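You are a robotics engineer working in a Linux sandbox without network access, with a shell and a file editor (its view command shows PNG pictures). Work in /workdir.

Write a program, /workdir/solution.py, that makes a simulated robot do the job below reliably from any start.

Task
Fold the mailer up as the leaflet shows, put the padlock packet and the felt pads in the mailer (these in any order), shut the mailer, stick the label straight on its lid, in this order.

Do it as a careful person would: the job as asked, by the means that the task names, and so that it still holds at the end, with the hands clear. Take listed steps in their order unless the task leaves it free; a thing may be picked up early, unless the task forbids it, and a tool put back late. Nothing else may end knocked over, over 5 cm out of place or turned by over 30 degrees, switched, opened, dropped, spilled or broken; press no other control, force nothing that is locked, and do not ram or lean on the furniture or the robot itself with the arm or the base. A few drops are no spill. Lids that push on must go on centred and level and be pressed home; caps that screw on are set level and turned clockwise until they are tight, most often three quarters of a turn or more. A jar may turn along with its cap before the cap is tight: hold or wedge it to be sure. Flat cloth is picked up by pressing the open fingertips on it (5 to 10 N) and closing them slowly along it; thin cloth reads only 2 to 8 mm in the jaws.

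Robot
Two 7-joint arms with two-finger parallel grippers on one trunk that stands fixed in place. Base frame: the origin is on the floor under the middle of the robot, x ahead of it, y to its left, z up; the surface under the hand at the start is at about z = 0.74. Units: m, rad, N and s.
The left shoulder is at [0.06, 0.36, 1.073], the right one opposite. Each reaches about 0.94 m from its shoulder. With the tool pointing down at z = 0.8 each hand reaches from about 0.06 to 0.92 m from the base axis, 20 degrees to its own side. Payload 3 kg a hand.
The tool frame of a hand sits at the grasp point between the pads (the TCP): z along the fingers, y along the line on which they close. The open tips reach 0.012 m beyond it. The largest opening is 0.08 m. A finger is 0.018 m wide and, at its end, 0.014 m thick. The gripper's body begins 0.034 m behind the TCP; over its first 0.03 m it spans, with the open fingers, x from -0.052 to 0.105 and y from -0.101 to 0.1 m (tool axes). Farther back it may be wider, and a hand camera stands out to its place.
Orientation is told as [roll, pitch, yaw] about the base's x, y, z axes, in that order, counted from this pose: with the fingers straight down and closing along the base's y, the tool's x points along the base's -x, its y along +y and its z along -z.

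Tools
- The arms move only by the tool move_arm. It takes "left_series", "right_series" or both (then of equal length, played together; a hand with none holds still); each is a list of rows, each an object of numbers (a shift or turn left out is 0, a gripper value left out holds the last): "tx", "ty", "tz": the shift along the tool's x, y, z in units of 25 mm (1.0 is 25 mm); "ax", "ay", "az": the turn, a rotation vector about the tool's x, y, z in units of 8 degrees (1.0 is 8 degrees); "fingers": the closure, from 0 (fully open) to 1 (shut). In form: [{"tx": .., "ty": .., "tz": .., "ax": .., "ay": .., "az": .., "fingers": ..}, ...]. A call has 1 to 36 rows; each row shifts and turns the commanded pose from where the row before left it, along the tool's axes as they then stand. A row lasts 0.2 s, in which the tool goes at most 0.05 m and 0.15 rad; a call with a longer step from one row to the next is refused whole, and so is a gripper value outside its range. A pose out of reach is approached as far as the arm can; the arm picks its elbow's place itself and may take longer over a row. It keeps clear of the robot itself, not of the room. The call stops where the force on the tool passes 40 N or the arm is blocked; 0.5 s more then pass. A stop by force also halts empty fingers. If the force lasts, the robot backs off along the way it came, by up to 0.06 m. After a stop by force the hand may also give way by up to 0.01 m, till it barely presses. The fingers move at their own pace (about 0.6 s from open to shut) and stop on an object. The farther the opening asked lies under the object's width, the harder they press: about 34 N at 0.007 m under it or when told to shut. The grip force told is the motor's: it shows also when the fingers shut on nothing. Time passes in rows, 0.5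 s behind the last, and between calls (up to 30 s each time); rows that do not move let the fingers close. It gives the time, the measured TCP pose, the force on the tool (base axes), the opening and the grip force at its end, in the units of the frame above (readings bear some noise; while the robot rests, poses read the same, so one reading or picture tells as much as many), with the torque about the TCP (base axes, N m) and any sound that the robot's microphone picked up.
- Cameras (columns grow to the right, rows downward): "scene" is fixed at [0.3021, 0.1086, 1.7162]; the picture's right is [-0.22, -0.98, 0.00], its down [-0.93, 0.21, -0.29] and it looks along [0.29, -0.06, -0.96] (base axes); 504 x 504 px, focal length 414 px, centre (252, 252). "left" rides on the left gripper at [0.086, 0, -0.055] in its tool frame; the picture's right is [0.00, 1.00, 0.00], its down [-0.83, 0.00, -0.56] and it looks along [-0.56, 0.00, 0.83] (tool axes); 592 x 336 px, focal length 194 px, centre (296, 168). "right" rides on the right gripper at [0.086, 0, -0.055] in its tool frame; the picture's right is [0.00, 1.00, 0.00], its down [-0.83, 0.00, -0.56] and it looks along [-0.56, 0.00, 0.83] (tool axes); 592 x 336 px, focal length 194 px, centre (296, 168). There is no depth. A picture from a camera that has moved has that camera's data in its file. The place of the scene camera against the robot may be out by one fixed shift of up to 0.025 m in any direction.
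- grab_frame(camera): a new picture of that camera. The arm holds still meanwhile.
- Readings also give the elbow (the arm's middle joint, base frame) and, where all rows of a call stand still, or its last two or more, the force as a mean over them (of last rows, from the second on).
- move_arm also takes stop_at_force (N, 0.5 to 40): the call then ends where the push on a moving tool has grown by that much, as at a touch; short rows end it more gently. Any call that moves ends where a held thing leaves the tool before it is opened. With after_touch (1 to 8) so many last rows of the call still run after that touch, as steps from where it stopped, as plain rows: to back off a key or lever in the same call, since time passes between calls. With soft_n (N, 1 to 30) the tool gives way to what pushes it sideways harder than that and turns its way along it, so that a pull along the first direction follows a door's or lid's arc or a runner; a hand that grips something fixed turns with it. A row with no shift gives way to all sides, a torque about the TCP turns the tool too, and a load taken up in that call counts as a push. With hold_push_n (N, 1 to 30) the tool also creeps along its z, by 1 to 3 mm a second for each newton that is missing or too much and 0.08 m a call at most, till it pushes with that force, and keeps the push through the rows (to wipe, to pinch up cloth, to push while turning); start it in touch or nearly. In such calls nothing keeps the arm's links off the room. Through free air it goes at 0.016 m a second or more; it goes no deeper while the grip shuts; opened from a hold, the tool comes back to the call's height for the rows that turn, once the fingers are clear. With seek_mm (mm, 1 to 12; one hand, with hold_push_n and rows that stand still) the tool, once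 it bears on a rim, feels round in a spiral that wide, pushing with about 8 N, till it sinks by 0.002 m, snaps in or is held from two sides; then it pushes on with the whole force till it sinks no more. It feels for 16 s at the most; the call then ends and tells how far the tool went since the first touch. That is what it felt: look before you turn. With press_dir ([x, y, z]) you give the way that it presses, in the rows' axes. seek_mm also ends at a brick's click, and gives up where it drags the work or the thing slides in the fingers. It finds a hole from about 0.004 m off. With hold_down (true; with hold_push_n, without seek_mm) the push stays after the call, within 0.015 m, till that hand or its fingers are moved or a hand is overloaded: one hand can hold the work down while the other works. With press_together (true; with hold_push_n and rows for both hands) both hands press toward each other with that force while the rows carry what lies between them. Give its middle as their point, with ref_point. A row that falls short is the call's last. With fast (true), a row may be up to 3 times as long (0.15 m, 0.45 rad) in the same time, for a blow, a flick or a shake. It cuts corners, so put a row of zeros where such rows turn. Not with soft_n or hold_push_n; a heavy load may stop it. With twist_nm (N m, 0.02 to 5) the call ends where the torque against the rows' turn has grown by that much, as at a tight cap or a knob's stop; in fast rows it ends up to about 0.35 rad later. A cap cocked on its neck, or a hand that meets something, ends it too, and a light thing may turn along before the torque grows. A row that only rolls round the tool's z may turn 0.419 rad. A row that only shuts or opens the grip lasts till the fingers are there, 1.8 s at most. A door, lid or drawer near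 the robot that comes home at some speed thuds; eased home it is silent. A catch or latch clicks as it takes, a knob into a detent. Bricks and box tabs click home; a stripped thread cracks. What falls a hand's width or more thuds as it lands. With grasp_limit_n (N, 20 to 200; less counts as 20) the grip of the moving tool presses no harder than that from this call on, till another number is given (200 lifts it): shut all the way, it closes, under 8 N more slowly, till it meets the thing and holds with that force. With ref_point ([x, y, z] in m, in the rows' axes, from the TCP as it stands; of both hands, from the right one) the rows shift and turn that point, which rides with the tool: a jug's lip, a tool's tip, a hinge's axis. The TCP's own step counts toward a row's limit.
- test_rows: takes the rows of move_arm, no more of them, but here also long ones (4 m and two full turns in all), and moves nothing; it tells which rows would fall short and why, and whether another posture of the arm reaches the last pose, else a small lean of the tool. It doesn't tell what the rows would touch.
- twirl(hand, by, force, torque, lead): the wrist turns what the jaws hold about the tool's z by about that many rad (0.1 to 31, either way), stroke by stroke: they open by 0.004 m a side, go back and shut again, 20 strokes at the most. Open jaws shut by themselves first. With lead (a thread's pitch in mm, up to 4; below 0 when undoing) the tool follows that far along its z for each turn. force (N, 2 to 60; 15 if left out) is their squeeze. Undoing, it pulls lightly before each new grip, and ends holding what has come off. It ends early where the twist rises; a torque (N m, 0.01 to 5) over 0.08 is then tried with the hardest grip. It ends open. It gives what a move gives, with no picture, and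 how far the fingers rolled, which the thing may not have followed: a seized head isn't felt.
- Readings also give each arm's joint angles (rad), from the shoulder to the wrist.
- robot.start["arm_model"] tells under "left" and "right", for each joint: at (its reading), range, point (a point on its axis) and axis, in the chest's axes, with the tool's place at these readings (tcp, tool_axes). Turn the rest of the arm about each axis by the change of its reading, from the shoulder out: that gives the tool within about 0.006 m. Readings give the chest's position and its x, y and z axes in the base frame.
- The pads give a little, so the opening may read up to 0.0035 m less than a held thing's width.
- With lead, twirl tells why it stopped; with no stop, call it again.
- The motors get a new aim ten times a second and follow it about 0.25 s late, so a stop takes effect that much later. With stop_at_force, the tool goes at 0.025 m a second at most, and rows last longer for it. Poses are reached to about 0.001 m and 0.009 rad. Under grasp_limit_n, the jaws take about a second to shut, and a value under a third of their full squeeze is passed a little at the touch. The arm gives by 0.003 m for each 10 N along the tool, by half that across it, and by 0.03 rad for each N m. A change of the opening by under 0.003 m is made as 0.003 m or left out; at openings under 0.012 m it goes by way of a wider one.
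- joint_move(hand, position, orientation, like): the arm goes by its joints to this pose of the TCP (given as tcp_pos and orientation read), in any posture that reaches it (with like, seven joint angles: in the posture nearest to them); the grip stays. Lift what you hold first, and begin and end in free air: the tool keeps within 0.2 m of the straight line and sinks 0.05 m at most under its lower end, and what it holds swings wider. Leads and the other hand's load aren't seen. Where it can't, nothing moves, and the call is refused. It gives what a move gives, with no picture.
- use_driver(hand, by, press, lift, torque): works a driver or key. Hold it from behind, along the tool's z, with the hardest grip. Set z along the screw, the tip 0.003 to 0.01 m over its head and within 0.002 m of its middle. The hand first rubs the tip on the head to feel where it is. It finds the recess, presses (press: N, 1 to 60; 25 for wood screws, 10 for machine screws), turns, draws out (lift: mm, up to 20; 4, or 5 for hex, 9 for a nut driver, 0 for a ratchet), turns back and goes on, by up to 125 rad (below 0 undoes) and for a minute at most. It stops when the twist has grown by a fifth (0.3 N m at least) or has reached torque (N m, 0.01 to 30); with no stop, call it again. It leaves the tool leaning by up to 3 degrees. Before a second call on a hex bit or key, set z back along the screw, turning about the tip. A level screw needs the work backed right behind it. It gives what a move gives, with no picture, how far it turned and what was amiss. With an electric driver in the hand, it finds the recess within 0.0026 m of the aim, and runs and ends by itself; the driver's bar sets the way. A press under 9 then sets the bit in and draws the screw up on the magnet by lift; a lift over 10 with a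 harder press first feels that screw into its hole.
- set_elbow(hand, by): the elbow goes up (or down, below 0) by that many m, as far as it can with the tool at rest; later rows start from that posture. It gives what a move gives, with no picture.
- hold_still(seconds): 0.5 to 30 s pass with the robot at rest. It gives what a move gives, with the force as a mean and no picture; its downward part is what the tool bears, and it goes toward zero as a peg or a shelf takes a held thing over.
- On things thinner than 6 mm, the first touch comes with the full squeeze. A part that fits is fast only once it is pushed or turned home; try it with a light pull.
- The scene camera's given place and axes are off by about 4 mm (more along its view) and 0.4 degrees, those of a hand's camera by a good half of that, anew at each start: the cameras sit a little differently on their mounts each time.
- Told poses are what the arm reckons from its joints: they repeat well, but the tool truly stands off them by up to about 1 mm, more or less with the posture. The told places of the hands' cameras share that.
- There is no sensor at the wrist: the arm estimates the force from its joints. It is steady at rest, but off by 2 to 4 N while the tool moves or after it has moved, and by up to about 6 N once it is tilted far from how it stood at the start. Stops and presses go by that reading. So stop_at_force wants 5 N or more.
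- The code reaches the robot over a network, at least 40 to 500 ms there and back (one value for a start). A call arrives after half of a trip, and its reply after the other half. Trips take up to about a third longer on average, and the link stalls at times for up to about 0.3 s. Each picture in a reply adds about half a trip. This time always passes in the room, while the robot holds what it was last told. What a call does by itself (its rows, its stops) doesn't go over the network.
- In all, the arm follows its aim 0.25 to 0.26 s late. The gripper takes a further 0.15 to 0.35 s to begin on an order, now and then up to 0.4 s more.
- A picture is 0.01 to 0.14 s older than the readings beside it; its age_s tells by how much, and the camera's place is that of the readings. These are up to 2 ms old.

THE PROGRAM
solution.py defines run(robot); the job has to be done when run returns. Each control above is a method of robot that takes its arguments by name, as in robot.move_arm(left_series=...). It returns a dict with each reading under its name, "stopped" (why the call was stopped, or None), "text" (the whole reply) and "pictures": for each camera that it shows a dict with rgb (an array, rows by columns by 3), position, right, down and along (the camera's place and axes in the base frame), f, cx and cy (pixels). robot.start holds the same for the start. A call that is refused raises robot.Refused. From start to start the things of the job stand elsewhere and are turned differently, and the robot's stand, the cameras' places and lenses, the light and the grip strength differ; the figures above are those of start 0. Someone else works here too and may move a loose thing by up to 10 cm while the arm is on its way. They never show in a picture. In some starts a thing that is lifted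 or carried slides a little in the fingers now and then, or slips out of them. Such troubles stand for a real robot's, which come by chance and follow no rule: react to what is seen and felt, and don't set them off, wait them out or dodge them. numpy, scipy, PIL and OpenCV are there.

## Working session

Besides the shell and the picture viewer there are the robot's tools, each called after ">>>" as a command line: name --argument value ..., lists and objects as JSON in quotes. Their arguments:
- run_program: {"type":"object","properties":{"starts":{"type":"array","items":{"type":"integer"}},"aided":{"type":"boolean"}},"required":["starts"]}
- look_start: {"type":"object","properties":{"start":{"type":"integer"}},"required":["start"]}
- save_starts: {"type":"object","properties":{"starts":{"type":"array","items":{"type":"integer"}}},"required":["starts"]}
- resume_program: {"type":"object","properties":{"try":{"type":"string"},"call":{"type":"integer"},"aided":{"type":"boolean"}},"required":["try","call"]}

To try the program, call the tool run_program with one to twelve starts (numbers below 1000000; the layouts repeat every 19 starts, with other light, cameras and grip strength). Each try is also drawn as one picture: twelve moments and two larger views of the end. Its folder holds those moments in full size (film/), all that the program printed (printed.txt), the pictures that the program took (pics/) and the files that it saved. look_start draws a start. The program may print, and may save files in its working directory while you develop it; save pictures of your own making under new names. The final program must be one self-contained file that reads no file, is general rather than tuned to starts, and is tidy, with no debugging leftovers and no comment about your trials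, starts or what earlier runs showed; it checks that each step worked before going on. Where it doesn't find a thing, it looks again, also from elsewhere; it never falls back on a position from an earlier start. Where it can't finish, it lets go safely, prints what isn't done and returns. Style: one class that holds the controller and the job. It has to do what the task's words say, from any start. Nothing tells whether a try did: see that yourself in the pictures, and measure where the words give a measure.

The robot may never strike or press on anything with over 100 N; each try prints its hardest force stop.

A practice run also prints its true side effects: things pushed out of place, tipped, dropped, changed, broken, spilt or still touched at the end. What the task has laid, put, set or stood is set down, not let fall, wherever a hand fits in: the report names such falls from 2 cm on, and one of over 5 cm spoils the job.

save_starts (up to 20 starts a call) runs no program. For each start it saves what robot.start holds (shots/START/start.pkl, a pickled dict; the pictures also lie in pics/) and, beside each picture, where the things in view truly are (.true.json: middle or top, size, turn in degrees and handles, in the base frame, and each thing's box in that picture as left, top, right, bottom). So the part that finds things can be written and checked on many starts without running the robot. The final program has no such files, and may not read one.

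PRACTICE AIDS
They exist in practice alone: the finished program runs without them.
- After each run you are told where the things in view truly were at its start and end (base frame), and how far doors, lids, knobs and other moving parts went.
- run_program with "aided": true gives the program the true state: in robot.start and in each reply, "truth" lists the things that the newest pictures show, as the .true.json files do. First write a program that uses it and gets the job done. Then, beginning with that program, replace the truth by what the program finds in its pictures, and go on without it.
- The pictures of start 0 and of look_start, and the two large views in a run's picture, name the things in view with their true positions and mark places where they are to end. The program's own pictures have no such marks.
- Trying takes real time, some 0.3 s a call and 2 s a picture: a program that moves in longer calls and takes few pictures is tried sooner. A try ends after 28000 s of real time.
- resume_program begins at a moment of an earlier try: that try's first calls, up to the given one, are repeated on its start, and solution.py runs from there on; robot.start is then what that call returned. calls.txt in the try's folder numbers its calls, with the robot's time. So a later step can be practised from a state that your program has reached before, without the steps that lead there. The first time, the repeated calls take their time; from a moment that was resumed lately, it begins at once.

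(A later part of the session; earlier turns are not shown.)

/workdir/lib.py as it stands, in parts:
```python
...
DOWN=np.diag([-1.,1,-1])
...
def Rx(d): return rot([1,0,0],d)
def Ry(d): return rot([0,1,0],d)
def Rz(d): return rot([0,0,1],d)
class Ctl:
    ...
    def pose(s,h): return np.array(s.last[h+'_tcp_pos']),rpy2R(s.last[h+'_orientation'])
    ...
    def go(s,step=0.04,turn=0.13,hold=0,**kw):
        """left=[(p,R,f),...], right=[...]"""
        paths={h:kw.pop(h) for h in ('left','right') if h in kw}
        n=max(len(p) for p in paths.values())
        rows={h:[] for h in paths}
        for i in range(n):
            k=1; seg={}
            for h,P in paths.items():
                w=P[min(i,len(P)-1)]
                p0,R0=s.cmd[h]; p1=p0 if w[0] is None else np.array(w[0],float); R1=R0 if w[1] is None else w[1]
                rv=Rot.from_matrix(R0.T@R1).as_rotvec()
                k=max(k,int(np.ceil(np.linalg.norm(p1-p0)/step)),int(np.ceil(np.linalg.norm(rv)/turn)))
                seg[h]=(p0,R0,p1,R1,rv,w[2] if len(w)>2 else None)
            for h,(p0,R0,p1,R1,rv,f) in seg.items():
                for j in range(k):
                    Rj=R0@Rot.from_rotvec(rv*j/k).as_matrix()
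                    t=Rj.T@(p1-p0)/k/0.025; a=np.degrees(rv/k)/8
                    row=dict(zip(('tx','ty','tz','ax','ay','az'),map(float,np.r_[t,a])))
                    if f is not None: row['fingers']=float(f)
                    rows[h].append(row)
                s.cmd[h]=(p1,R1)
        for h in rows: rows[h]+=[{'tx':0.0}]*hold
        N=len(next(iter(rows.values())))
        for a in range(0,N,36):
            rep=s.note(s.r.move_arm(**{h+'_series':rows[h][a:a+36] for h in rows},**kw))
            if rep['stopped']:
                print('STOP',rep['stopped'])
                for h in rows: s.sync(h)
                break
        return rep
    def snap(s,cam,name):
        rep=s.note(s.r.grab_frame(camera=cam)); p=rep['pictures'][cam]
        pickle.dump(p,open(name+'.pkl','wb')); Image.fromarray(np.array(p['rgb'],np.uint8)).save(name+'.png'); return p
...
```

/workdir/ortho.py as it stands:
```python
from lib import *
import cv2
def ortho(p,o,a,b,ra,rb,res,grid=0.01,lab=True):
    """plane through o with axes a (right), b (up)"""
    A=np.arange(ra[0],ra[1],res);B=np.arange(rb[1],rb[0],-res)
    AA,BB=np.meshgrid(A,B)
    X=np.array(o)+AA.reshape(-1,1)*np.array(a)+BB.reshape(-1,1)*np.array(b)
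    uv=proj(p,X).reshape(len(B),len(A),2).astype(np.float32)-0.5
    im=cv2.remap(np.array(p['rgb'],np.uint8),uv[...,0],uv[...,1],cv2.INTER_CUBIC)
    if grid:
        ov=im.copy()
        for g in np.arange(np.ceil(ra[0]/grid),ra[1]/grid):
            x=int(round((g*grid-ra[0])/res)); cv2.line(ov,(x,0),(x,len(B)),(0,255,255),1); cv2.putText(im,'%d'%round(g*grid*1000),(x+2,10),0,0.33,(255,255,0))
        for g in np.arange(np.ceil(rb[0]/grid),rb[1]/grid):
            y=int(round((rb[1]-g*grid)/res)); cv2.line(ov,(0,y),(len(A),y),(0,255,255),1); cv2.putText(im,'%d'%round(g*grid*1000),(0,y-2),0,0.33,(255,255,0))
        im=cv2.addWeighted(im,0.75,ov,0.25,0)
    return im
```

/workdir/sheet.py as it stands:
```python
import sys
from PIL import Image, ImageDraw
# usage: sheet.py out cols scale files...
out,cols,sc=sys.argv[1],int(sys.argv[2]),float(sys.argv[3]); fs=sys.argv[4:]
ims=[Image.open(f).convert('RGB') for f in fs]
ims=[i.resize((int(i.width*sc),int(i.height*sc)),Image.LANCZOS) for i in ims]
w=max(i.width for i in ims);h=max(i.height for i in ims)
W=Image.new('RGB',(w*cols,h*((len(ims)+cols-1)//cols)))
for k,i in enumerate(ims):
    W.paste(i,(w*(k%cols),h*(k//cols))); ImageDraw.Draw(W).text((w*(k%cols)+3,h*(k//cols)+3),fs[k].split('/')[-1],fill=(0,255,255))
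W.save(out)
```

>>> run_program --starts '[14]'

```text
start 14: the program ran to its end; ended at 10 s after 9 calls; force stops 0; side effects: none; picture: runs/005_start14/film.png
truly, at the start (base frame, m): mailer middle [0.485, -0.03, 0.741], turned -91.0 degrees; padlock packet middle [0.571, 0.37, 0.765], turned -161.0 degrees; mailer inside top [0.489, -0.03, 0.743], turned -91.0 degrees; felt pads middle [0.598, 0.274, 0.763], turned -170.0 degrees; address label middle [0.606, -0.434, 0.815], turned -88.0 degrees; mailer left inner wall middle [0.49, 0.169, 0.741], turned to 0.0 degrees (shut 90.0, open 0.0); mailer left wall top middle [0.489, 0.135, 0.741], turned to 0.0 degrees (shut 90.0, open 0.0); order board middle [0.585, 0.322, 0.747], turned -165.0 degrees; mailer left outer wall middle [0.488, 0.1, 0.741], turned to -0.0 degrees (shut 90.0, open 0.0); mailer left back ear middle [0.577, 0.089, 0.741], turned to 0.0 degrees (shut 90.0, open 0.0); mailer right lid wing middle [0.662, -0.145, 0.741], turned to 0.0 degrees (shut 90.0, open 0.0); mailer right back ear middle [0.571, -0.153, 0.741], turned to 0.0 degrees (shut 90.0, open 0.0); mailer right wall top middle [0.481, -0.195, 0.741], turned to 0.0 degrees (shut 90.0, open 0.0); mailer right inner wall middle [0.48, -0.229, 0.741], turned to 0.0 degrees (shut 90.0, open 0.0); mailer left front ear middle [0.399, 0.093, 0.741], turned to -0.0 degrees (shut 90.0, open 0.0); mailer left lid wing middle [0.668, 0.076, 0.741], turned to 0.0 degrees (shut 90.0, open 0.0)
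truly, at the end (base frame, m): mailer middle [0.485, -0.03, 0.741], turned -91.0 degrees; padlock packet middle [0.571, 0.37, 0.765], turned -161.0 degrees; mailer inside top [0.489, -0.03, 0.743], turned -91.0 degrees; felt pads middle [0.598, 0.274, 0.763], turned -170.0 degrees; address label middle [0.606, -0.434, 0.815], turned -88.0 degrees; mailer right lid wing middle [0.662, -0.145, 0.741], turned to 0.0 degrees (shut 90.0, open 0.0); mailer lid middle [0.664, -0.035, 0.741], turned to -0.0 degrees (shut 90.0, open 0.0); mailer tuck flap middle [0.75, -0.037, 0.741], turned to -0.0 degrees (shut 90.0, open 0.0); mailer right back ear middle [0.571, -0.153, 0.741], turned to 0.0 degrees (shut 90.0, open 0.0); mailer back wall middle [0.576, -0.032, 0.741], turned to -0.0 degrees (shut 90.0, open 0.0); mailer leaflet middle [0.88, -0.073, 0.873], turned -96.0 degrees; mailer left lid wing middle [0.668, 0.076, 0.741], turned to 0.0 degrees (shut 90.0, open 0.0); mailer right outer wall middle [0.482, -0.16, 0.741], turned to -0.0 degrees (shut 90.0, open 0.0); mailer right wall top middle [0.481, -0.195, 0.741], turned to 0.0 degrees (shut 90.0, open 0.0); mailer right inner wall middle [0.48, -0.229, 0.741], turned to 0.0 degrees (shut 90.0, open 0.0); mailer left back ear middle [0.577, 0.089, 0.741], turned to 0.0 degrees (shut 90.0, open 0.0)
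truly, parts that move: mailer left inner wall turns from 90 (shut) to 0 (open) degrees: 0 at the start, 0 to 0 on the way, 0 at the end; mailer left wall top turns from 90 (shut) to 0 (open) degrees: 0 at the start, 0 to 0 on the way, 0 at the end; mailer left outer wall turns from 90 (shut) to 0 (open) degrees: -0 at the start, -0 to -0 on the way, -0 at the end; mailer left back ear turns from 90 (shut) to 0 (open) degrees: 0 at the start, 0 to 0 on the way, 0 at the end; mailer right lid wing turns from 90 (shut) to 0 (open) degrees: 0 at the start, 0 to 0 on the way, 0 at the end; mailer right back ear turns from 90 (shut) to 0 (open) degrees: 0 at the start, 0 to 0 on the way, 0 at the end; mailer right wall top turns from 90 (shut) to 0 (open) degrees: 0 at the start, 0 to 0 on the way, 0 at the end; mailer right inner wall turns from 90 (shut) to 0 (open) degrees: 0 at the start, 0 to 0 on the way, 0 at the end
```

```bash
cd /workdir; R=$(ls -d runs/* | tail -1); python3 -c "
from ortho import *
R='$R/'
a=np.radians(-91.3);u=[np.cos(a),np.sin(a),0];v=[-np.sin(a),np.cos(a),0]
P=[pickle.load(open(R+'t%d.pkl'%k,'rb')) for k in range(4)]
o=[0.485,-0.03,0.7415]
A=ortho(P[1],o,u,v,(-0.02,0.25),(-0.135,-0.01),0.0003)
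B=ortho(P[2],o,u,v,(-0.02,0.25),(-0.01,0.13),0.0003)
C=ortho(P[3],o,u,v,(-0.02,0.25),(0.13,0.305),0.0003)
Image.fromarray(np.vstack([C,B,A])).save('v/a.png')
"
```

```text
(no output)
```

View /workdir/v/a.png

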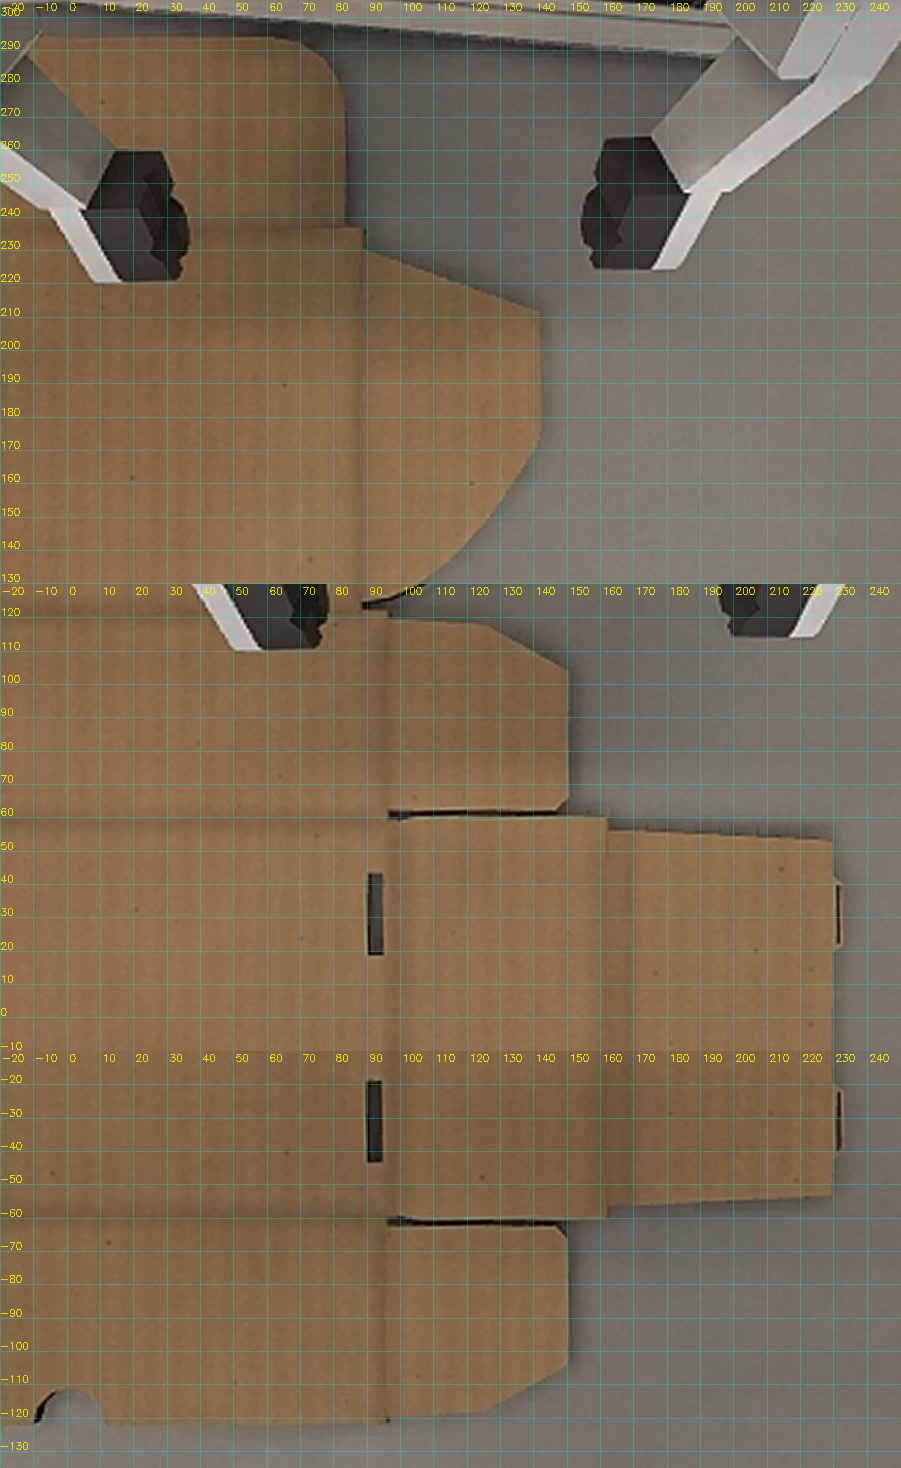

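```bash
cd /workdir; cat >> lib.py <<'E'
SHORT={'front wall':'FW','back wall':'BW','lid':'LID','tuck flap':'TF'}
for S,s_ in (('left','l'),('right','r')):
    for a,b in (('front ear','FE'),('back ear','BE'),('outer wall','OW'),('wall top','WT'),('inner wall','IW'),('lid wing','WG')): SHORT[S+' '+a]=s_+b
class Exp(Ctl):
    """mailer frame in mm: u right, v back, w up"""
    def __init__(s,robot):
        super().__init__(robot); s.f=open('log.txt','w'); s.n=0
        if 'mailer' in s.T: s.locate()
    def locate(s):
        m=s.T['mailer']; a=np.radians(m['yaw']); s.O=np.array([m['centre'][0],m['centre'][1],0.74]); s.M=Rz(m['yaw'])
    def W(s,p): return s.O+s.M@np.array(p,float)/1000
    def wp(s,p,R=None,f=None): return (None if p is None else s.W(p),None if R is None else s.M@R,f)
    def mv(s,tag='',**kw):
        hs=[h for h in ('left','right') if h in kw]
        for h in hs: kw[h]=[s.wp(*w) for w in kw[h]]
        r=s.go(**kw); s.state(tag,hs); return r
    def loc(s,h):
        p,R=s.pose(h); return s.M.T@(p-s.O)*1000,s.M.T@R
    def state(s,tag,hs=('left','right')):
        t='%5.1f %-8s'%(s.last['time'],tag)
        for h in hs:
            p,R=s.loc(h); e=s.M.T@(s.pose(h)[0]-s.cmd[h][0])*1000; ea=np.degrees(Rot.from_matrix(s.pose(h)[1]@s.cmd[h][1].T).magnitude())
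            t+=' %s[%.1f %.1f %.1f] e[%.1f %.1f %.1f|%.0f] F[%.1f %.1f %.1f] g%.1f'%(h[0].upper(),*p,*e,ea,*(s.M.T@s.last[h+'_ft_force']),s.last[h+'_finger_gap']*1000)
        if s.last['stopped']: t+=' STOP '+str(s.last['stopped'])[:150]
        for l in s.last['text'].split('\n'):
            k=l.split(':')[0]
            if not (k.startswith(('left_','right_','chest','time')) or 'joints allow' in k): t+=' | '+l[:200]
        s.log(t)
    def log(s,*a): print(*a,file=s.f,flush=True)
    def note(s,rep):
        old=getattr(s,'last',None); super().note(rep)
        if 'left_tcp_pos' not in rep: s.last=old
        return rep
    def angles(s,tag=''):
        t=s.rawtruth; t=t.get('things',[]) if isinstance(t,dict) else t
        o=' '.join('%s=%.0f'%(SHORT[x['name'][7:]],x['now']) for x in t if 'now' in x and x['name'][7:] in SHORT)
        for x in t:
            if x['name']=='mailer': o+=' base[%.0f %.0f %.0f] yaw%.0f tilt%s'%(*(s.M.T@(np.array(x['centre'])-s.O)*1000),x['yaw'],x['tilt'])
        s.log('   ANG',tag,o)
    def look(s,cam='scene',tag=''):
        s.n+=1; p=s.snap(cam,'p%02d_%s_%s'%(s.n,cam,tag))
        if hasattr(s,'rawtruth'): s.angles(tag)
        return p
# tool pointing down in the mailer frame, camera toward the robot
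D=Rz(90)@DOWN
E
cat > solution.py <<'E'
import sys,time; sys.path.insert(0,'/workdir')
from lib import *
def run(robot):
    c=Exp(robot); c.O=np.array([0.485,-0.03,0.74]); c.M=Rz(-91.3)
    RL=Ry(-35)@D; RR=Rz(180)@D
    RR=D
    c.mv('above',left=[([-250,0,200],D,1)],right=[([40,-150,200],D,1),([40,-150,20],D,1)])
    c.mv('touch',right=[([40,-150,5],D)],step=0.001,stop_at_force=5)
    c.mv('still',right=[(None,None)],hold=4)
    c.mv('up',right=[([40,-150,20],D),([40,-100,20],D)])
    c.mv('touch',right=[([40,-100,5],D)],step=0.001,stop_at_force=5)
    c.mv('still',right=[(None,None)],hold=4)
    c.mv('press',right=[([40,-100,11],D)],step=0.001,hold=4)
    c.mv('still',right=[(None,None)],hold=4)
    c.mv('still',right=[(None,None)],hold=4)
    c.mv('up',right=[([40,-100,20],D),([60,-140,20],D)],hold=3)
    c.mv('Lin',left=[([-70,30,100],RL),([-70,30,25],RL)],hold=3)
    c.mv('touch',left=[([-70,30,5],RL)],step=0.001,stop_at_force=12)
    c.mv('still',left=[(None,None)],hold=4)
    c.look()
    c.mv('down',right=[([60,-140,12.7],D)],hold=3)
    c.mv('edge',right=[([60,-124,12.7],D)],step=0.0007,stop_at_force=5)
    c.mv('still',right=[(None,None)],hold=4)
    v0=c.loc('right')[0][1]
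    c.look('right')
    def arc(a): a=np.radians(a); return ([60,v0+1+62.7*(1-np.cos(a)),12.7+62.7*np.sin(a)],D)
    for a in (5,10,20,30,45):
        c.mv('a%d'%a,right=[arc(a)],step=0.003,hold=3); c.angles()
    c.look('right');c.look()
E
```

```text
(no output)
```

>>> run_program --starts '[14]' --aided true

```text
start 14: the program ran to its end; ended at 46 s after 25 calls; force stops 2, the hardest at 40 N; side effects: order left roll is still touched; picture: runs/006_start14/film.png
truly, at the start (base frame, m): mailer middle [0.485, -0.03, 0.741], turned -91.0 degrees; padlock packet middle [0.571, 0.37, 0.765], turned -161.0 degrees; mailer inside top [0.489, -0.03, 0.743], turned -91.0 degrees; felt pads middle [0.598, 0.274, 0.763], turned -170.0 degrees; address label middle [0.606, -0.434, 0.815], turned -88.0 degrees; mailer left inner wall middle [0.49, 0.169, 0.741], turned to 0.0 degrees (shut 90.0, open 0.0); mailer left wall top middle [0.489, 0.135, 0.741], turned to 0.0 degrees (shut 90.0, open 0.0); order board middle [0.585, 0.322, 0.747], turned -165.0 degrees; mailer left outer wall middle [0.488, 0.1, 0.741], turned to -0.0 degrees (shut 90.0, open 0.0); mailer left back ear middle [0.577, 0.089, 0.741], turned to 0.0 degrees (shut 90.0, open 0.0); mailer right lid wing middle [0.662, -0.145, 0.741], turned to 0.0 degrees (shut 90.0, open 0.0); mailer right back ear middle [0.571, -0.153, 0.741], turned to 0.0 degrees (shut 90.0, open 0.0); mailer right wall top middle [0.481, -0.195, 0.741], turned to 0.0 degrees (shut 90.0, open 0.0); mailer right inner wall middle [0.48, -0.229, 0.741], turned to 0.0 degrees (shut 90.0, open 0.0); mailer left front ear middle [0.399, 0.093, 0.741], turned to -0.0 degrees (shut 90.0, open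 0.0); mailer left lid wing middle [0.668, 0.076, 0.741], turned to 0.0 degrees (shut 90.0, open 0.0)
truly, at the end (base frame, m): mailer middle [0.486, -0.029, 0.742], turned -92.0 degrees; padlock packet middle [0.571, 0.37, 0.765], turned -161.0 degrees; mailer inside top [0.49, -0.029, 0.743], turned -92.0 degrees; felt pads middle [0.598, 0.274, 0.763], turned -170.0 degrees; address label middle [0.606, -0.434, 0.815], turned -88.0 degrees; mailer left outer wall middle [0.49, 0.101, 0.742], turned to 0.0 degrees (shut 90.0, open 0.0); mailer left back ear middle [0.579, 0.089, 0.742], turned to 0.0 degrees (shut 90.0, open 0.0); mailer right front ear middle [0.394, -0.148, 0.742], turned to 0.0 degrees (shut 90.0, open 0.0); mailer front wall middle [0.396, -0.027, 0.742], turned to -0.0 degrees (shut 90.0, open 0.0); mailer back wall middle [0.577, -0.032, 0.742], turned to 0.0 degrees (shut 90.0, open 0.0); mailer left wall top middle [0.491, 0.136, 0.742], turned to -0.6 degrees (shut 90.0, open 0.0); mailer left front ear middle [0.401, 0.095, 0.742], turned to 0.0 degrees (shut 90.0, open 0.0); mailer left inner wall middle [0.492, 0.17, 0.742], turned to 1.3 degrees (shut 90.0, open 0.0); mailer right outer wall middle [0.483, -0.159, 0.742], turned to 0.1 degrees (shut 90.0, open 0.0); mailer left lid wing middle [0.67, 0.076, 0.742], turned to -0.0 degrees (shut 90.0, open 0.0); mailer right wall top middle [0.482, -0.194, 0.742], turned to -0.0 degrees (shut 90.0, open 0.0)
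truly, parts that move: mailer left inner wall turns from 90 (shut) to 0 (open) degrees: 0 at the start, 0 to 1.3 on the way, 1.3 at the end; mailer left wall top turns from 90 (shut) to 0 (open) degrees: 0 at the start, -0.6 to 0 on the way, -0.6 at the end; mailer left outer wall turns from 90 (shut) to 0 (open) degrees: -0 at the start, -0 to -0 on the way, 0 at the end; mailer left back ear turns from 90 (shut) to 0 (open) degrees: 0 at the start, 0 to 0 on the way, 0 at the end; mailer right lid wing turns from 90 (shut) to 0 (open) degrees: 0 at the start, 0 to 0 on the way, 0 at the end; mailer right back ear turns from 90 (shut) to 0 (open) degrees: 0 at the start, 0 to 0 on the way, 0 at the end; mailer right wall top turns from 90 (shut) to 0 (open) degrees: 0 at the start, 0 to 0 on the way, -0 at the end; mailer right inner wall turns from 90 (shut) to 0 (open) degrees: 0 at the start, 0 to 0 on the way, -0 at the end
STOP stopped in row 12 (right hand): the force on the tool changed by as much as was asked; the commanded pose now lies on the row's line, as far along as the tool got
STOP stopped in row 9 (right hand): the force on the tool changed by as much as was asked; the commanded pose now lies on the row's line, as far along as the tool got
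STOP stopped in row 10 (left hand): the force on the tool passed its limit at 40 N (the readings are from after the stop); the commanded pose is now the measured one
STOP stopped in row 8 (left hand): the force on the tool changed by as much as was asked; the commanded pose now lies on the row's line, as far along as the tool got
STOP stopped in row 15 (right hand): the force on the tool passed its limit at 40 N (the readings are from after the stop); the commanded pose is now the measured one
```

```bash
cd /workdir; cat > show <<'E'
#!/bin/bash
# show [cols] [scale] : log and picture sheet of the newest run
R=$(ls -dt /workdir/runs/*/ | head -1); echo $R; cat $R/log.txt
fs=$(ls $R/p[0-9]*.png 2>/dev/null); [ -n "$fs" ] && python3 /workdir/sheet.py /workdir/v/a.png ${1:-3} ${2:-0.8} $fs
E
chmod +x show; ./show 2 1
```

```text
/workdir/runs/006_start14/
  3.4 above    L[-250.7 0.4 200.4] e[-0.7 0.4 0.4|0] F[0.3 -1.2 -0.8] g0.0 R[39.7 -150.4 20.0] e[-0.3 -0.4 0.0|0] F[1.1 -1.7 0.7] g0.0
  6.5 touch    R[40.7 -149.9 12.4] e[0.0 0.0 0.0|0] F[1.1 1.4 2.5] g0.0 STOP stopped in row 12 (right hand): the force on the tool changed by as much as was asked; the commanded pose now lies on the row's line, as far along as  | stopped in row 12 (right hand): the force on the tool changed by as much as was asked; the commanded pose now lies on the row's line, as far along as the tool got
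  8.2 still    R[40.6 -149.8 12.4] e[-0.1 0.1 0.0|0] F[1.1 1.4 2.6] g0.0
  9.4 up       R[39.7 -99.8 20.5] e[-0.3 0.2 0.5|0] F[-0.2 -0.6 1.0] g0.0
 11.8 touch    R[39.7 -100.5 15.4] e[0.0 0.0 0.0|0] F[1.7 -0.1 3.2] g0.0 STOP stopped in row 9 (right hand): the force on the tool changed by as much as was asked; the commanded pose now lies on the row's line, as far along as t | stopped in row 9 (right hand): the force on the tool changed by as much as was asked; the commanded pose now lies on the row's line, as far along as the tool got
 13.5 still    R[39.8 -100.4 15.4] e[0.1 0.1 0.0|0] F[1.5 0.2 2.8] g0.0
 16.0 press    R[39.8 -100.1 15.3] e[-0.2 -0.1 4.3|0] F[3.6 -2.1 14.6] g0.0
 17.7 still    R[39.8 -100.1 15.3] e[-0.2 -0.1 4.3|0] F[3.7 -2.1 14.6] g0.0
 19.3 still    R[39.8 -100.1 15.3] e[-0.2 -0.1 4.3|0] F[3.7 -2.2 14.6] g0.0
 21.2 up       R[60.3 -138.9 20.0] e[0.3 1.1 0.0|0] F[0.2 1.4 1.1] g0.0
 23.8 Lin      L[-69.5 30.3 27.5] e[0.0 0.0 0.0|0] F[-2.0 1.8 1.3] g3.2 STOP stopped in row 10 (left hand): the force on the tool passed its limit at 40 N (the readings are from after the stop); the commanded pose is now the me | stops so far: 1, the hardest at 40 N | stopped in row 10 (left hand): the force on the tool passed its limit at 40 N (the readings are from after the stop); the commanded pose is now the measured one
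 26.0 touch    L[-69.7 29.8 26.4] e[0.0 0.0 0.0|0] F[-0.9 -0.4 2.2] g0.0 STOP stopped in row 8 (left hand): the force on the tool changed by as much as was asked; the commanded pose now lies on the row's line, as far along as th | stops so far: 1, the hardest at 40 N | stopped in row 8 (left hand): the force on the tool changed by as much as was asked; the commanded pose now lies on the row's line, as far along as the tool got
 27.7 still    L[-70.1 30.4 27.4] e[-0.4 0.6 1.0|1] F[0.2 -2.0 5.8] g0.0 | stops so far: 1, the hardest at 40 N
   ANG  lOW=0 rFE=0 FW=-0 lBE=0 BW=0 lWT=-1 lFE=0 lIW=1 rOW=0 lWG=0 LID=0 base[-1 1 2] yaw-92 tilt0
 29.6 down     R[60.2 -139.6 13.3] e[0.2 0.4 0.6|0] F[1.8 1.2 1.3] g0.0 | stops so far: 1, the hardest at 40 N
 33.1 edge     R[60.1 -131.0 13.0] e[0.0 0.0 0.0|0] F[-0.1 -1.0 1.8] g7.6 STOP stopped in row 15 (right hand): the force on the tool passed its limit at 40 N (the readings are from after the stop); the commanded pose is now the m | stops so far: 2, the hardest at 40 N | stopped in row 15 (right hand): the force on the tool passed its limit at 40 N (the readings are from after the stop); the commanded pose is now the measured one
 34.8 still    R[60.1 -131.1 12.6] e[0.0 -0.1 -0.4|0] F[1.2 1.2 2.5] g0.0 | stops so far: 2, the hardest at 40 N
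   ANG  lOW=0 rFE=0 FW=-0 lBE=0 BW=-0 lWT=-1 lFE=0 lIW=1 rOW=0 lWG=0 rWT=-0 base[-1 1 2] yaw-92 tilt0
 36.9 a5       R[60.5 -130.2 17.8] e[0.5 -0.3 -0.4|0] F[2.9 0.5 -0.3] g0.0 | stops so far: 2, the hardest at 40 N
   ANG  lOW=0 rFE=0 FW=-0 lBE=0 BW=-0 lWT=-1 lFE=0 lIW=1 rOW=0 lWG=0 rWT=-0 base[-1 1 2] yaw-92 tilt0
 38.5 a10      R[60.6 -128.9 23.4] e[0.6 0.3 -0.2|0] F[1.7 2.1 0.1] g0.0 | stops so far: 2, the hardest at 40 N
   ANG  lOW=0 rFE=0 FW=-0 lBE=0 BW=0 lWT=-1 lFE=0 lIW=1 rOW=0 lWG=0 rWT=-0 base[-1 1 2] yaw-92 tilt0
 40.6 a20      R[60.2 -125.9 33.2] e[0.2 0.4 -0.9|0] F[-0.6 0.6 -1.6] g0.0 | stops so far: 2, the hardest at 40 N
   ANG  lOW=0 rFE=0 FW=-0 lBE=0 BW=0 lWT=-1 lFE=0 lIW=1 rOW=0 lWG=0 rWT=-0 base[-1 1 2] yaw-92 tilt0
 42.7 a30      R[60.6 -122.0 43.3] e[0.6 -0.3 -0.8|0] F[2.0 0.4 0.0] g0.0 | stops so far: 2, the hardest at 40 N
   ANG  lOW=0 rFE=0 FW=-0 lBE=0 BW=0 lWT=-1 lFE=0 lIW=1 rOW=0 lWG=0 rWT=-0 base[-1 1 2] yaw-92 tilt0
 45.1 a45      R[59.9 -111.6 56.7] e[-0.1 0.1 -0.3|0] F[0.6 0.5 -1.4] g0.0 | stops so far: 2, the hardest at 40 N
   ANG  lOW=0 lBE=0 rFE=0 FW=-0 BW=0 lWT=-1 lFE=0 lIW=1 rOW=0 lWG=-0 rWT=-0 base[-1 1 2] yaw-92 tilt0
   ANG  lOW=0 lBE=0 rFE=0 FW=-0 BW=0 lWT=-1 lFE=0 lIW=1 rOW=0 lWG=-0 rWT=-0 base[-1 1 2] yaw-92 tilt0
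   ANG  lOW=0 lBE=0 rFE=0 FW=-0 BW=0 lWT=-1 lFE=0 lIW=1 rOW=0 lWG=-0 rWT=-0 base[-1 1 2] yaw-92 tilt0
```

View /workdir/v/a.png

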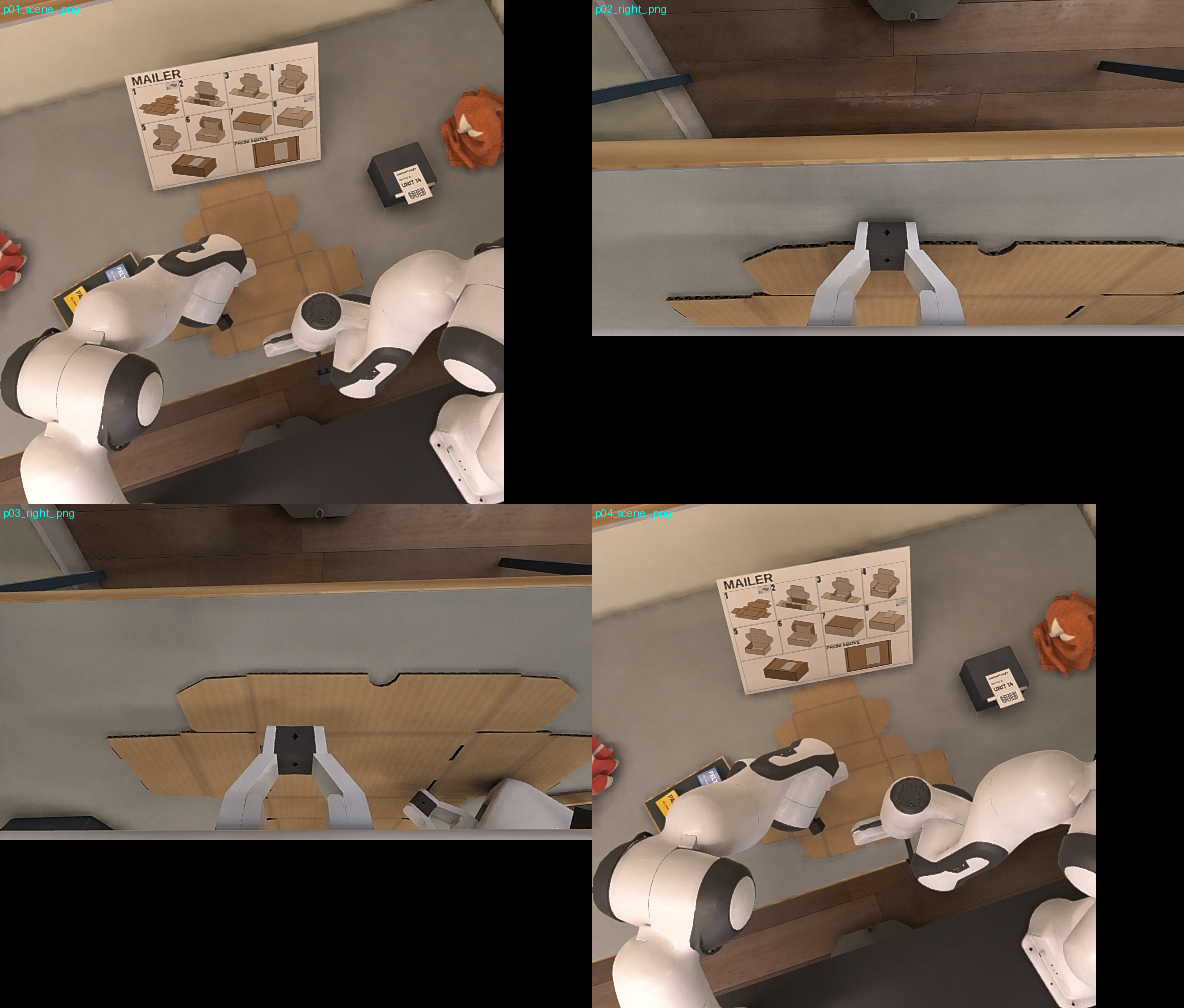

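```bash
cd /workdir; python3 - <<'E'
s=open('lib.py').read()
s=s.replace("                print('STOP',rep['stopped'])\n","")
s=s.replace("t+=' STOP '+str(s.last['stopped'])[:150]","t+=' STOP '+str(s.last['stopped'])[11:90]")
s=s.replace("'chest','time'))","'chest','time','stop'))")
open('lib.py','w').write(s)
E
cat > solution.py <<'E'
import sys,time; sys.path.insert(0,'/workdir')
from lib import *
def run(robot):
    t0=time.time()
    c=Exp(robot); c.O=np.array([0.485,-0.03,0.74]); c.M=Rz(-91.3)
    RL=Rz(-179)@D
    c.mv('above',left=[([-250,0,200],Rz(-90)@D,1),([-60,45,60],RL,1),([-60,45,20],RL)],right=[([80,-150,200],D,1),([80,-150,60],D,1),([80,-140,20],D,1)])
    c.mv('hold',left=[([-60,45,11],RL)],step=0.002,hold=3)
    c.look()
    c.mv('down',right=[([80,-135,13.2],D)],step=0.003,hold=3)
    for v in (-133,-132,-131,-130.3,-129.6):
        c.mv('edge',right=[([80,v,13.2],D)],hold=3); c.state('',['left'])
    v0=-129.6
    def arc(a): a=np.radians(a); return ([80,v0+62.7*(1-np.cos(a)),13.2+62.7*np.sin(a)],D)
    for a in (3,6,10,15,20,30,45):
        c.mv('a%d'%a,right=[arc(a)],step=0.003,hold=3); c.angles()
    c.look('right');c.look()
    c.log(time.time()-t0)
E
```

```text
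(no output)
```

>>> run_program --starts '[14]' --aided true

```text
start 14: the program ran to its end; ended at 31 s after 18 calls; force stops 0; side effects: order is still touched; picture: runs/007_start14/film.png
truly, at the start (base frame, m): mailer middle [0.485, -0.03, 0.741], turned -91.0 degrees; padlock packet middle [0.571, 0.37, 0.765], turned -161.0 degrees; mailer inside top [0.489, -0.03, 0.743], turned -91.0 degrees; felt pads middle [0.598, 0.274, 0.763], turned -170.0 degrees; address label middle [0.606, -0.434, 0.815], turned -88.0 degrees; mailer left inner wall middle [0.49, 0.169, 0.741], turned to 0.0 degrees (shut 90.0, open 0.0); mailer left wall top middle [0.489, 0.135, 0.741], turned to 0.0 degrees (shut 90.0, open 0.0); order board middle [0.585, 0.322, 0.747], turned -165.0 degrees; mailer left outer wall middle [0.488, 0.1, 0.741], turned to -0.0 degrees (shut 90.0, open 0.0); mailer left back ear middle [0.577, 0.089, 0.741], turned to 0.0 degrees (shut 90.0, open 0.0); mailer right lid wing middle [0.662, -0.145, 0.741], turned to 0.0 degrees (shut 90.0, open 0.0); mailer right back ear middle [0.571, -0.153, 0.741], turned to 0.0 degrees (shut 90.0, open 0.0); mailer right wall top middle [0.481, -0.195, 0.741], turned to 0.0 degrees (shut 90.0, open 0.0); mailer right inner wall middle [0.48, -0.229, 0.741], turned to 0.0 degrees (shut 90.0, open 0.0); mailer left front ear middle [0.399, 0.093, 0.741], turned to -0.0 degrees (shut 90.0, open 0.0); mailer left lid wing middle [0.668, 0.076, 0.741], turned to 0.0 degrees (shut 90.0, open 0.0)
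truly, at the end (base frame, m): mailer middle [0.486, -0.031, 0.741], turned -91.0 degrees; padlock packet middle [0.571, 0.37, 0.765], turned -161.0 degrees; mailer inside top [0.49, -0.031, 0.743], turned -91.0 degrees; felt pads middle [0.598, 0.274, 0.763], turned -170.0 degrees; address label middle [0.606, -0.434, 0.815], turned -88.0 degrees; mailer right front ear middle [0.394, -0.15, 0.742], turned to -0.0 degrees (shut 90.0, open 0.0); mailer left back ear middle [0.578, 0.089, 0.741], turned to 0.0 degrees (shut 90.0, open 0.0); mailer back wall middle [0.577, -0.033, 0.741], turned to 0.0 degrees (shut 90.0, open 0.0); mailer left outer wall middle [0.489, 0.099, 0.741], turned to 0.0 degrees (shut 90.0, open 0.0); mailer front wall middle [0.396, -0.029, 0.742], turned to 0.1 degrees (shut 90.0, open 0.0); mailer left wall top middle [0.489, 0.134, 0.742], turned to -0.0 degrees (shut 90.0, open 0.0); mailer right outer wall middle [0.483, -0.161, 0.742], turned to 0.0 degrees (shut 90.0, open 0.0); mailer left lid wing middle [0.668, 0.076, 0.742], turned to 0.0 degrees (shut 90.0, open 0.0); mailer left inner wall middle [0.49, 0.168, 0.742], turned to -0.0 degrees (shut 90.0, open 0.0); mailer lid middle [0.665, -0.034, 0.742], turned to -0.0 degrees (shut 90.0, open 0.0); mailer left front ear middle [0.399, 0.092, 0.742], turned to 0.0 degrees (shut 90.0, open 0.0)
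truly, parts that move: mailer left inner wall turns from 90 (shut) to 0 (open) degrees: 0 at the start, 0 to 0 on the way, -0 at the end; mailer left wall top turns from 90 (shut) to 0 (open) degrees: 0 at the start, 0 to 0 on the way, -0 at the end; mailer left outer wall turns from 90 (shut) to 0 (open) degrees: -0 at the start, -0 to -0 on the way, 0 at the end; mailer left back ear turns from 90 (shut) to 0 (open) degrees: 0 at the start, 0 to 0 on the way, 0 at the end; mailer right lid wing turns from 90 (shut) to 0 (open) degrees: 0 at the start, 0 to 0 on the way, 0 at the end; mailer right back ear turns from 90 (shut) to 0 (open) degrees: 0 at the start, 0 to 0 on the way, 0 at the end; mailer right wall top turns from 90 (shut) to 0 (open) degrees: 0 at the start, 0 to 0 on the way, 0 at the end; mailer right inner wall turns from 90 (shut) to 0 (open) degrees: 0 at the start, 0 to 0 on the way, 0 at the end
```

```bash
cd /workdir; ./show 3 1
```

```text
/workdir/runs/007_start14/
  6.0 above    L[-59.9 45.0 20.5] e[0.1 -0.0 0.5|0] F[-0.1 -1.3 0.3] g0.0 R[80.1 -140.3 19.3] e[0.1 -0.3 -0.7|0] F[0.6 -1.1 1.8] g0.0
  8.3 hold     L[-59.7 45.3 15.4] e[0.3 0.3 4.4|0] F[-2.2 -4.0 9.3] g0.0
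   ANG  rFE=-0 lBE=0 BW=0 lOW=0 FW=-0 lWT=-0 lWG=0 lIW=-0 LID=-0 lFE=0 rOW=0 base[0 0 1] yaw-91 tilt0
 10.5 down     R[80.8 -134.8 13.0] e[0.8 0.2 -0.2|0] F[1.6 -1.2 2.3] g0.0
 12.0 edge     R[80.5 -133.3 13.4] e[0.5 -0.3 0.2|0] F[0.6 -0.6 0.5] g0.0
 12.0          L[-59.6 45.4 15.4] e[0.4 0.4 4.4|0] F[-2.0 -3.5 9.2] g0.0
 13.5 edge     R[80.1 -132.0 13.0] e[0.1 -0.0 -0.2|0] F[1.6 0.5 1.4] g0.0
 13.5          L[-59.6 45.4 15.4] e[0.4 0.4 4.4|0] F[-1.9 -3.4 9.1] g0.0
 14.9 edge     R[80.4 -131.4 13.1] e[0.4 -0.4 -0.1|0] F[1.6 0.2 0.4] g0.0
 14.9          L[-59.6 45.4 15.4] e[0.4 0.4 4.4|0] F[-2.0 -3.4 9.2] g0.0
 16.4 edge     R[80.0 -130.3 13.1] e[-0.0 -0.0 -0.1|0] F[1.2 -1.2 0.1] g0.0
 16.4          L[-59.6 45.7 15.4] e[0.4 0.7 4.4|0] F[-1.5 -2.8 9.0] g0.0
 17.9 edge     R[80.3 -129.6 13.0] e[0.3 -0.0 -0.2|0] F[1.8 -1.1 1.3] g0.0
 17.9          L[-59.6 45.8 15.4] e[0.4 0.8 4.4|0] F[-1.4 -2.3 8.8] g0.0
 19.5 a3       R[80.3 -129.8 16.0] e[0.3 -0.3 -0.5|0] F[1.0 1.4 -1.1] g0.0
   ANG  rFE=0 lBE=0 BW=0 lOW=0 FW=0 lWT=-0 rOW=0 lWG=0 lIW=-0 LID=-0 lFE=0 base[1 1 1] yaw-91 tilt0
 21.2 a6       R[80.5 -129.7 19.0] e[0.5 -0.5 -0.8|0] F[0.7 0.1 0.7] g0.0
   ANG  rFE=0 lBE=0 BW=0 lOW=0 FW=0 lWT=-0 rOW=0 lWG=0 lIW=-0 LID=-0 lFE=0 base[1 1 1] yaw-91 tilt0
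 22.9 a10      R[79.5 -128.4 23.7] e[-0.5 0.2 -0.4|0] F[0.6 -0.3 0.4] g0.0
   ANG  rFE=0 lBE=0 BW=0 lOW=0 FW=0 lWT=-0 rOW=0 lWG=0 lIW=-0 LID=-0 lFE=0 base[1 1 1] yaw-91 tilt0
 24.6 a15      R[79.8 -127.7 28.8] e[-0.2 -0.3 -0.6|0] F[1.3 0.2 -2.5] g0.0
   ANG  rFE=-0 lBE=0 BW=0 lOW=0 FW=0 lWT=-0 rOW=0 lWG=0 lIW=-0 LID=-0 lFE=0 base[1 1 1] yaw-91 tilt0
 26.2 a20      R[80.4 -125.9 34.6] e[0.4 -0.1 -0.0|0] F[2.1 -1.3 -0.9] g0.0
   ANG  rFE=-0 lBE=0 BW=0 lOW=0 FW=0 lWT=-0 rOW=0 lWG=0 lIW=-0 LID=-0 lFE=0 base[1 1 1] yaw-91 tilt0
 28.3 a30      R[79.9 -121.2 44.1] e[-0.1 -0.0 -0.4|0] F[2.3 -0.4 0.6] g0.0
   ANG  rFE=-0 lBE=0 BW=0 lOW=0 FW=0 lWT=-0 rOW=0 lWG=0 lIW=-0 LID=-0 lFE=0 base[1 1 1] yaw-91 tilt0
 30.8 a45      R[80.3 -110.8 57.0] e[0.3 0.4 -0.5|0] F[-0.5 -0.7 2.4] g0.0
   ANG  rFE=-0 lBE=0 BW=0 lOW=0 FW=0 lWT=-0 rOW=0 lWG=0 lIW=-0 LID=-0 lFE=0 base[1 1 1] yaw-91 tilt0
   ANG  rFE=-0 lBE=0 BW=0 lOW=0 FW=0 lWT=-0 rOW=0 lWG=0 lIW=-0 LID=-0 lFE=0 base[1 1 1] yaw-91 tilt0
   ANG  rFE=-0 lBE=0 BW=0 lOW=0 FW=0 lWT=-0 rOW=0 lWG=0 lIW=-0 LID=-0 lFE=0 base[1 1 1] yaw-91 tilt0
69.97903108596802
```

View /workdir/v/a.png

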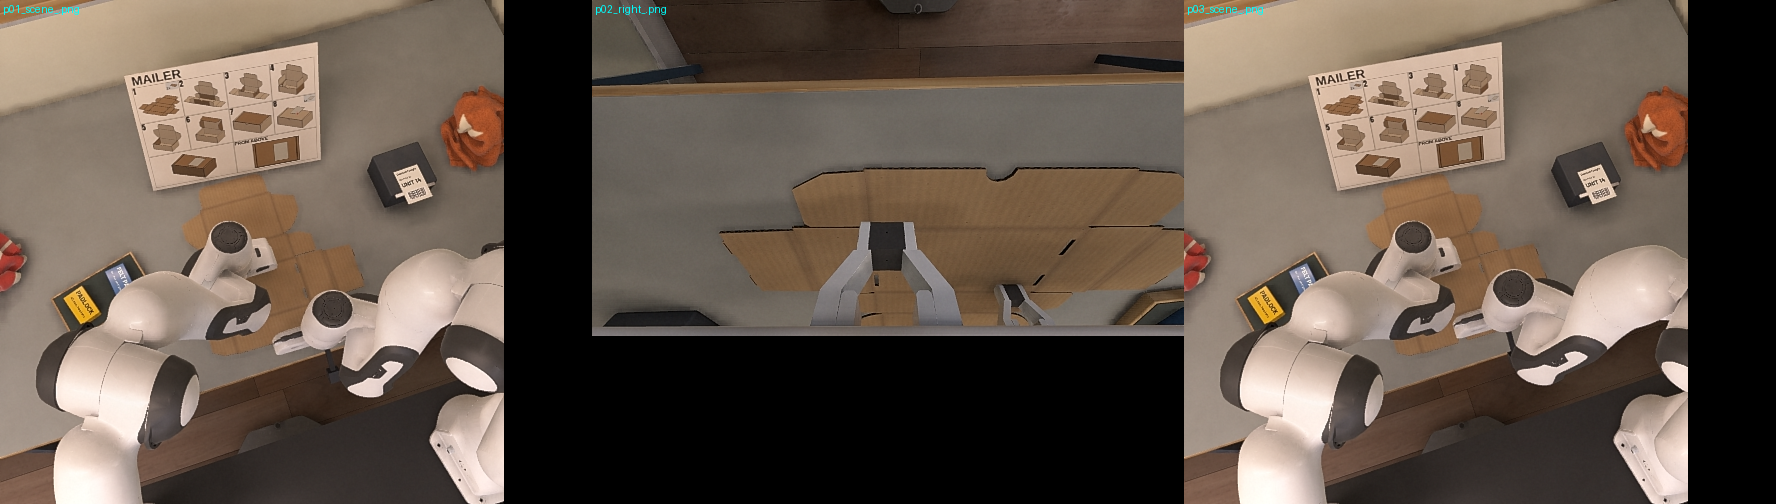

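```bash
cd /workdir; cat > solution.py <<'E'
import sys,time; sys.path.insert(0,'/workdir')
from lib import *
def run(robot):
    t0=time.time()
    c=Exp(robot); c.O=np.array([0.485,-0.03,0.74]); c.M=Rz(-91.3)
    RL=Rx(-25)@Rz(-179)@D
    c.mv('above',left=[([-150,50,200],Rz(-90)@D,0),([0,50,60],RL,0),([0,50,22],RL)],right=[([80,-150,200],D,1),([30,-150,60],D,1),([30,-140,20],D,1)])
    c.mv('hold',left=[([0,50,12],RL)],right=[([30,-135,13.2],D)],step=0.003,hold=2); c.angles()
    for v in (-131,-129,-127):
        c.mv('edge',right=[([30,v,13.2],D)],step=0.001,hold=2); c.state('',['left'])
    c.look()
    v0=-127
    def arc(a): a=np.radians(a); return ([30,v0+62.7*(1-np.cos(a)),13.2+62.7*np.sin(a)],D)
    c.mv('a',right=[arc(3),arc(6)],step=0.003,hold=2); c.angles()
    c.mv('a',right=[arc(a) for a in (10,15,20)],step=0.003,hold=2); c.angles()
    c.mv('a',right=[arc(a) for a in (25,30,35,40,45)],step=0.006,hold=2); c.angles()
    c.look('right');c.look()
    c.log(time.time()-t0)
E
```

```text
(no output)
```

>>> run_program --starts '[14]' --aided true

```text
start 14: the program ran to its end; ended at 21 s after 11 calls; force stops 0; side effects: order is still touched; order front is still touched; picture: runs/008_start14/film.png
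truly, at the start (base frame, m): mailer middle [0.485, -0.03, 0.741], turned -91.0 degrees; padlock packet middle [0.571, 0.37, 0.765], turned -161.0 degrees; mailer inside top [0.489, -0.03, 0.743], turned -91.0 degrees; felt pads middle [0.598, 0.274, 0.763], turned -170.0 degrees; address label middle [0.606, -0.434, 0.815], turned -88.0 degrees; mailer left inner wall middle [0.49, 0.169, 0.741], turned to 0.0 degrees (shut 90.0, open 0.0); mailer left wall top middle [0.489, 0.135, 0.741], turned to 0.0 degrees (shut 90.0, open 0.0); order board middle [0.585, 0.322, 0.747], turned -165.0 degrees; mailer left outer wall middle [0.488, 0.1, 0.741], turned to -0.0 degrees (shut 90.0, open 0.0); mailer left back ear middle [0.577, 0.089, 0.741], turned to 0.0 degrees (shut 90.0, open 0.0); mailer right lid wing middle [0.662, -0.145, 0.741], turned to 0.0 degrees (shut 90.0, open 0.0); mailer right back ear middle [0.571, -0.153, 0.741], turned to 0.0 degrees (shut 90.0, open 0.0); mailer right wall top middle [0.481, -0.195, 0.741], turned to 0.0 degrees (shut 90.0, open 0.0); mailer right inner wall middle [0.48, -0.229, 0.741], turned to 0.0 degrees (shut 90.0, open 0.0); mailer left front ear middle [0.399, 0.093, 0.741], turned to -0.0 degrees (shut 90.0, open 0.0); mailer left lid wing middle [0.668, 0.076, 0.741], turned to 0.0 degrees (shut 90.0, open 0.0)
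truly, at the end (base frame, m): mailer middle [0.494, -0.03, 0.75], turned -91.0 degrees; padlock packet middle [0.571, 0.37, 0.765], turned -161.0 degrees; mailer inside top [0.498, -0.03, 0.751], turned -91.0 degrees; felt pads middle [0.598, 0.274, 0.763], turned -170.0 degrees; address label middle [0.606, -0.434, 0.815], turned -88.0 degrees; mailer back wall middle [0.584, -0.031, 0.741], turned to 8.8 degrees (shut 90.0, open 0.0); mailer front wall middle [0.407, -0.029, 0.772], turned to 13.9 degrees (shut 90.0, open 0.0); mailer right front ear middle [0.406, -0.15, 0.771], turned to 0.0 degrees (shut 90.0, open 0.0); mailer right back ear middle [0.581, -0.152, 0.742], turned to 0.1 degrees (shut 90.0, open 0.0); mailer left back ear middle [0.584, 0.09, 0.742], turned to 0.1 degrees (shut 90.0, open 0.0); mailer lid middle [0.673, -0.032, 0.742], turned to 0.3 degrees (shut 90.0, open 0.0); mailer right outer wall middle [0.493, -0.16, 0.751], turned to 1.3 degrees (shut 90.0, open 0.0); mailer left outer wall middle [0.496, 0.1, 0.751], turned to 1.3 degrees (shut 90.0, open 0.0); mailer left front ear middle [0.409, 0.092, 0.771], turned to -0.0 degrees (shut 90.0, open 0.0); mailer right wall top middle [0.492, -0.195, 0.752], turned to -0.0 degrees (shut 90.0, open 0.0); mailer left wall top middle [0.496, 0.135, 0.752], turned to -0.0 degrees (shut 90.0, open 0.0)
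truly, parts that move: mailer left inner wall turns from 90 (shut) to 0 (open) degrees: 0 at the start, 0 to 0 on the way, 0 at the end; mailer left wall top turns from 90 (shut) to 0 (open) degrees: 0 at the start, 0 to 0 on the way, -0 at the end; mailer left outer wall turns from 90 (shut) to 0 (open) degrees: -0 at the start, -0 to 1.3 on the way, 1.3 at the end; mailer left back ear turns from 90 (shut) to 0 (open) degrees: 0 at the start, 0 to 0.1 on the way, 0.1 at the end; mailer right lid wing turns from 90 (shut) to 0 (open) degrees: 0 at the start, 0 to 0 on the way, 0 at the end; mailer right back ear turns from 90 (shut) to 0 (open) degrees: 0 at the start, 0 to 0.1 on the way, 0.1 at the end; mailer right wall top turns from 90 (shut) to 0 (open) degrees: 0 at the start, 0 to 0 on the way, -0 at the end; mailer right inner wall turns from 90 (shut) to 0 (open) degrees: 0 at the start, 0 to 0 on the way, 0 at the end
```

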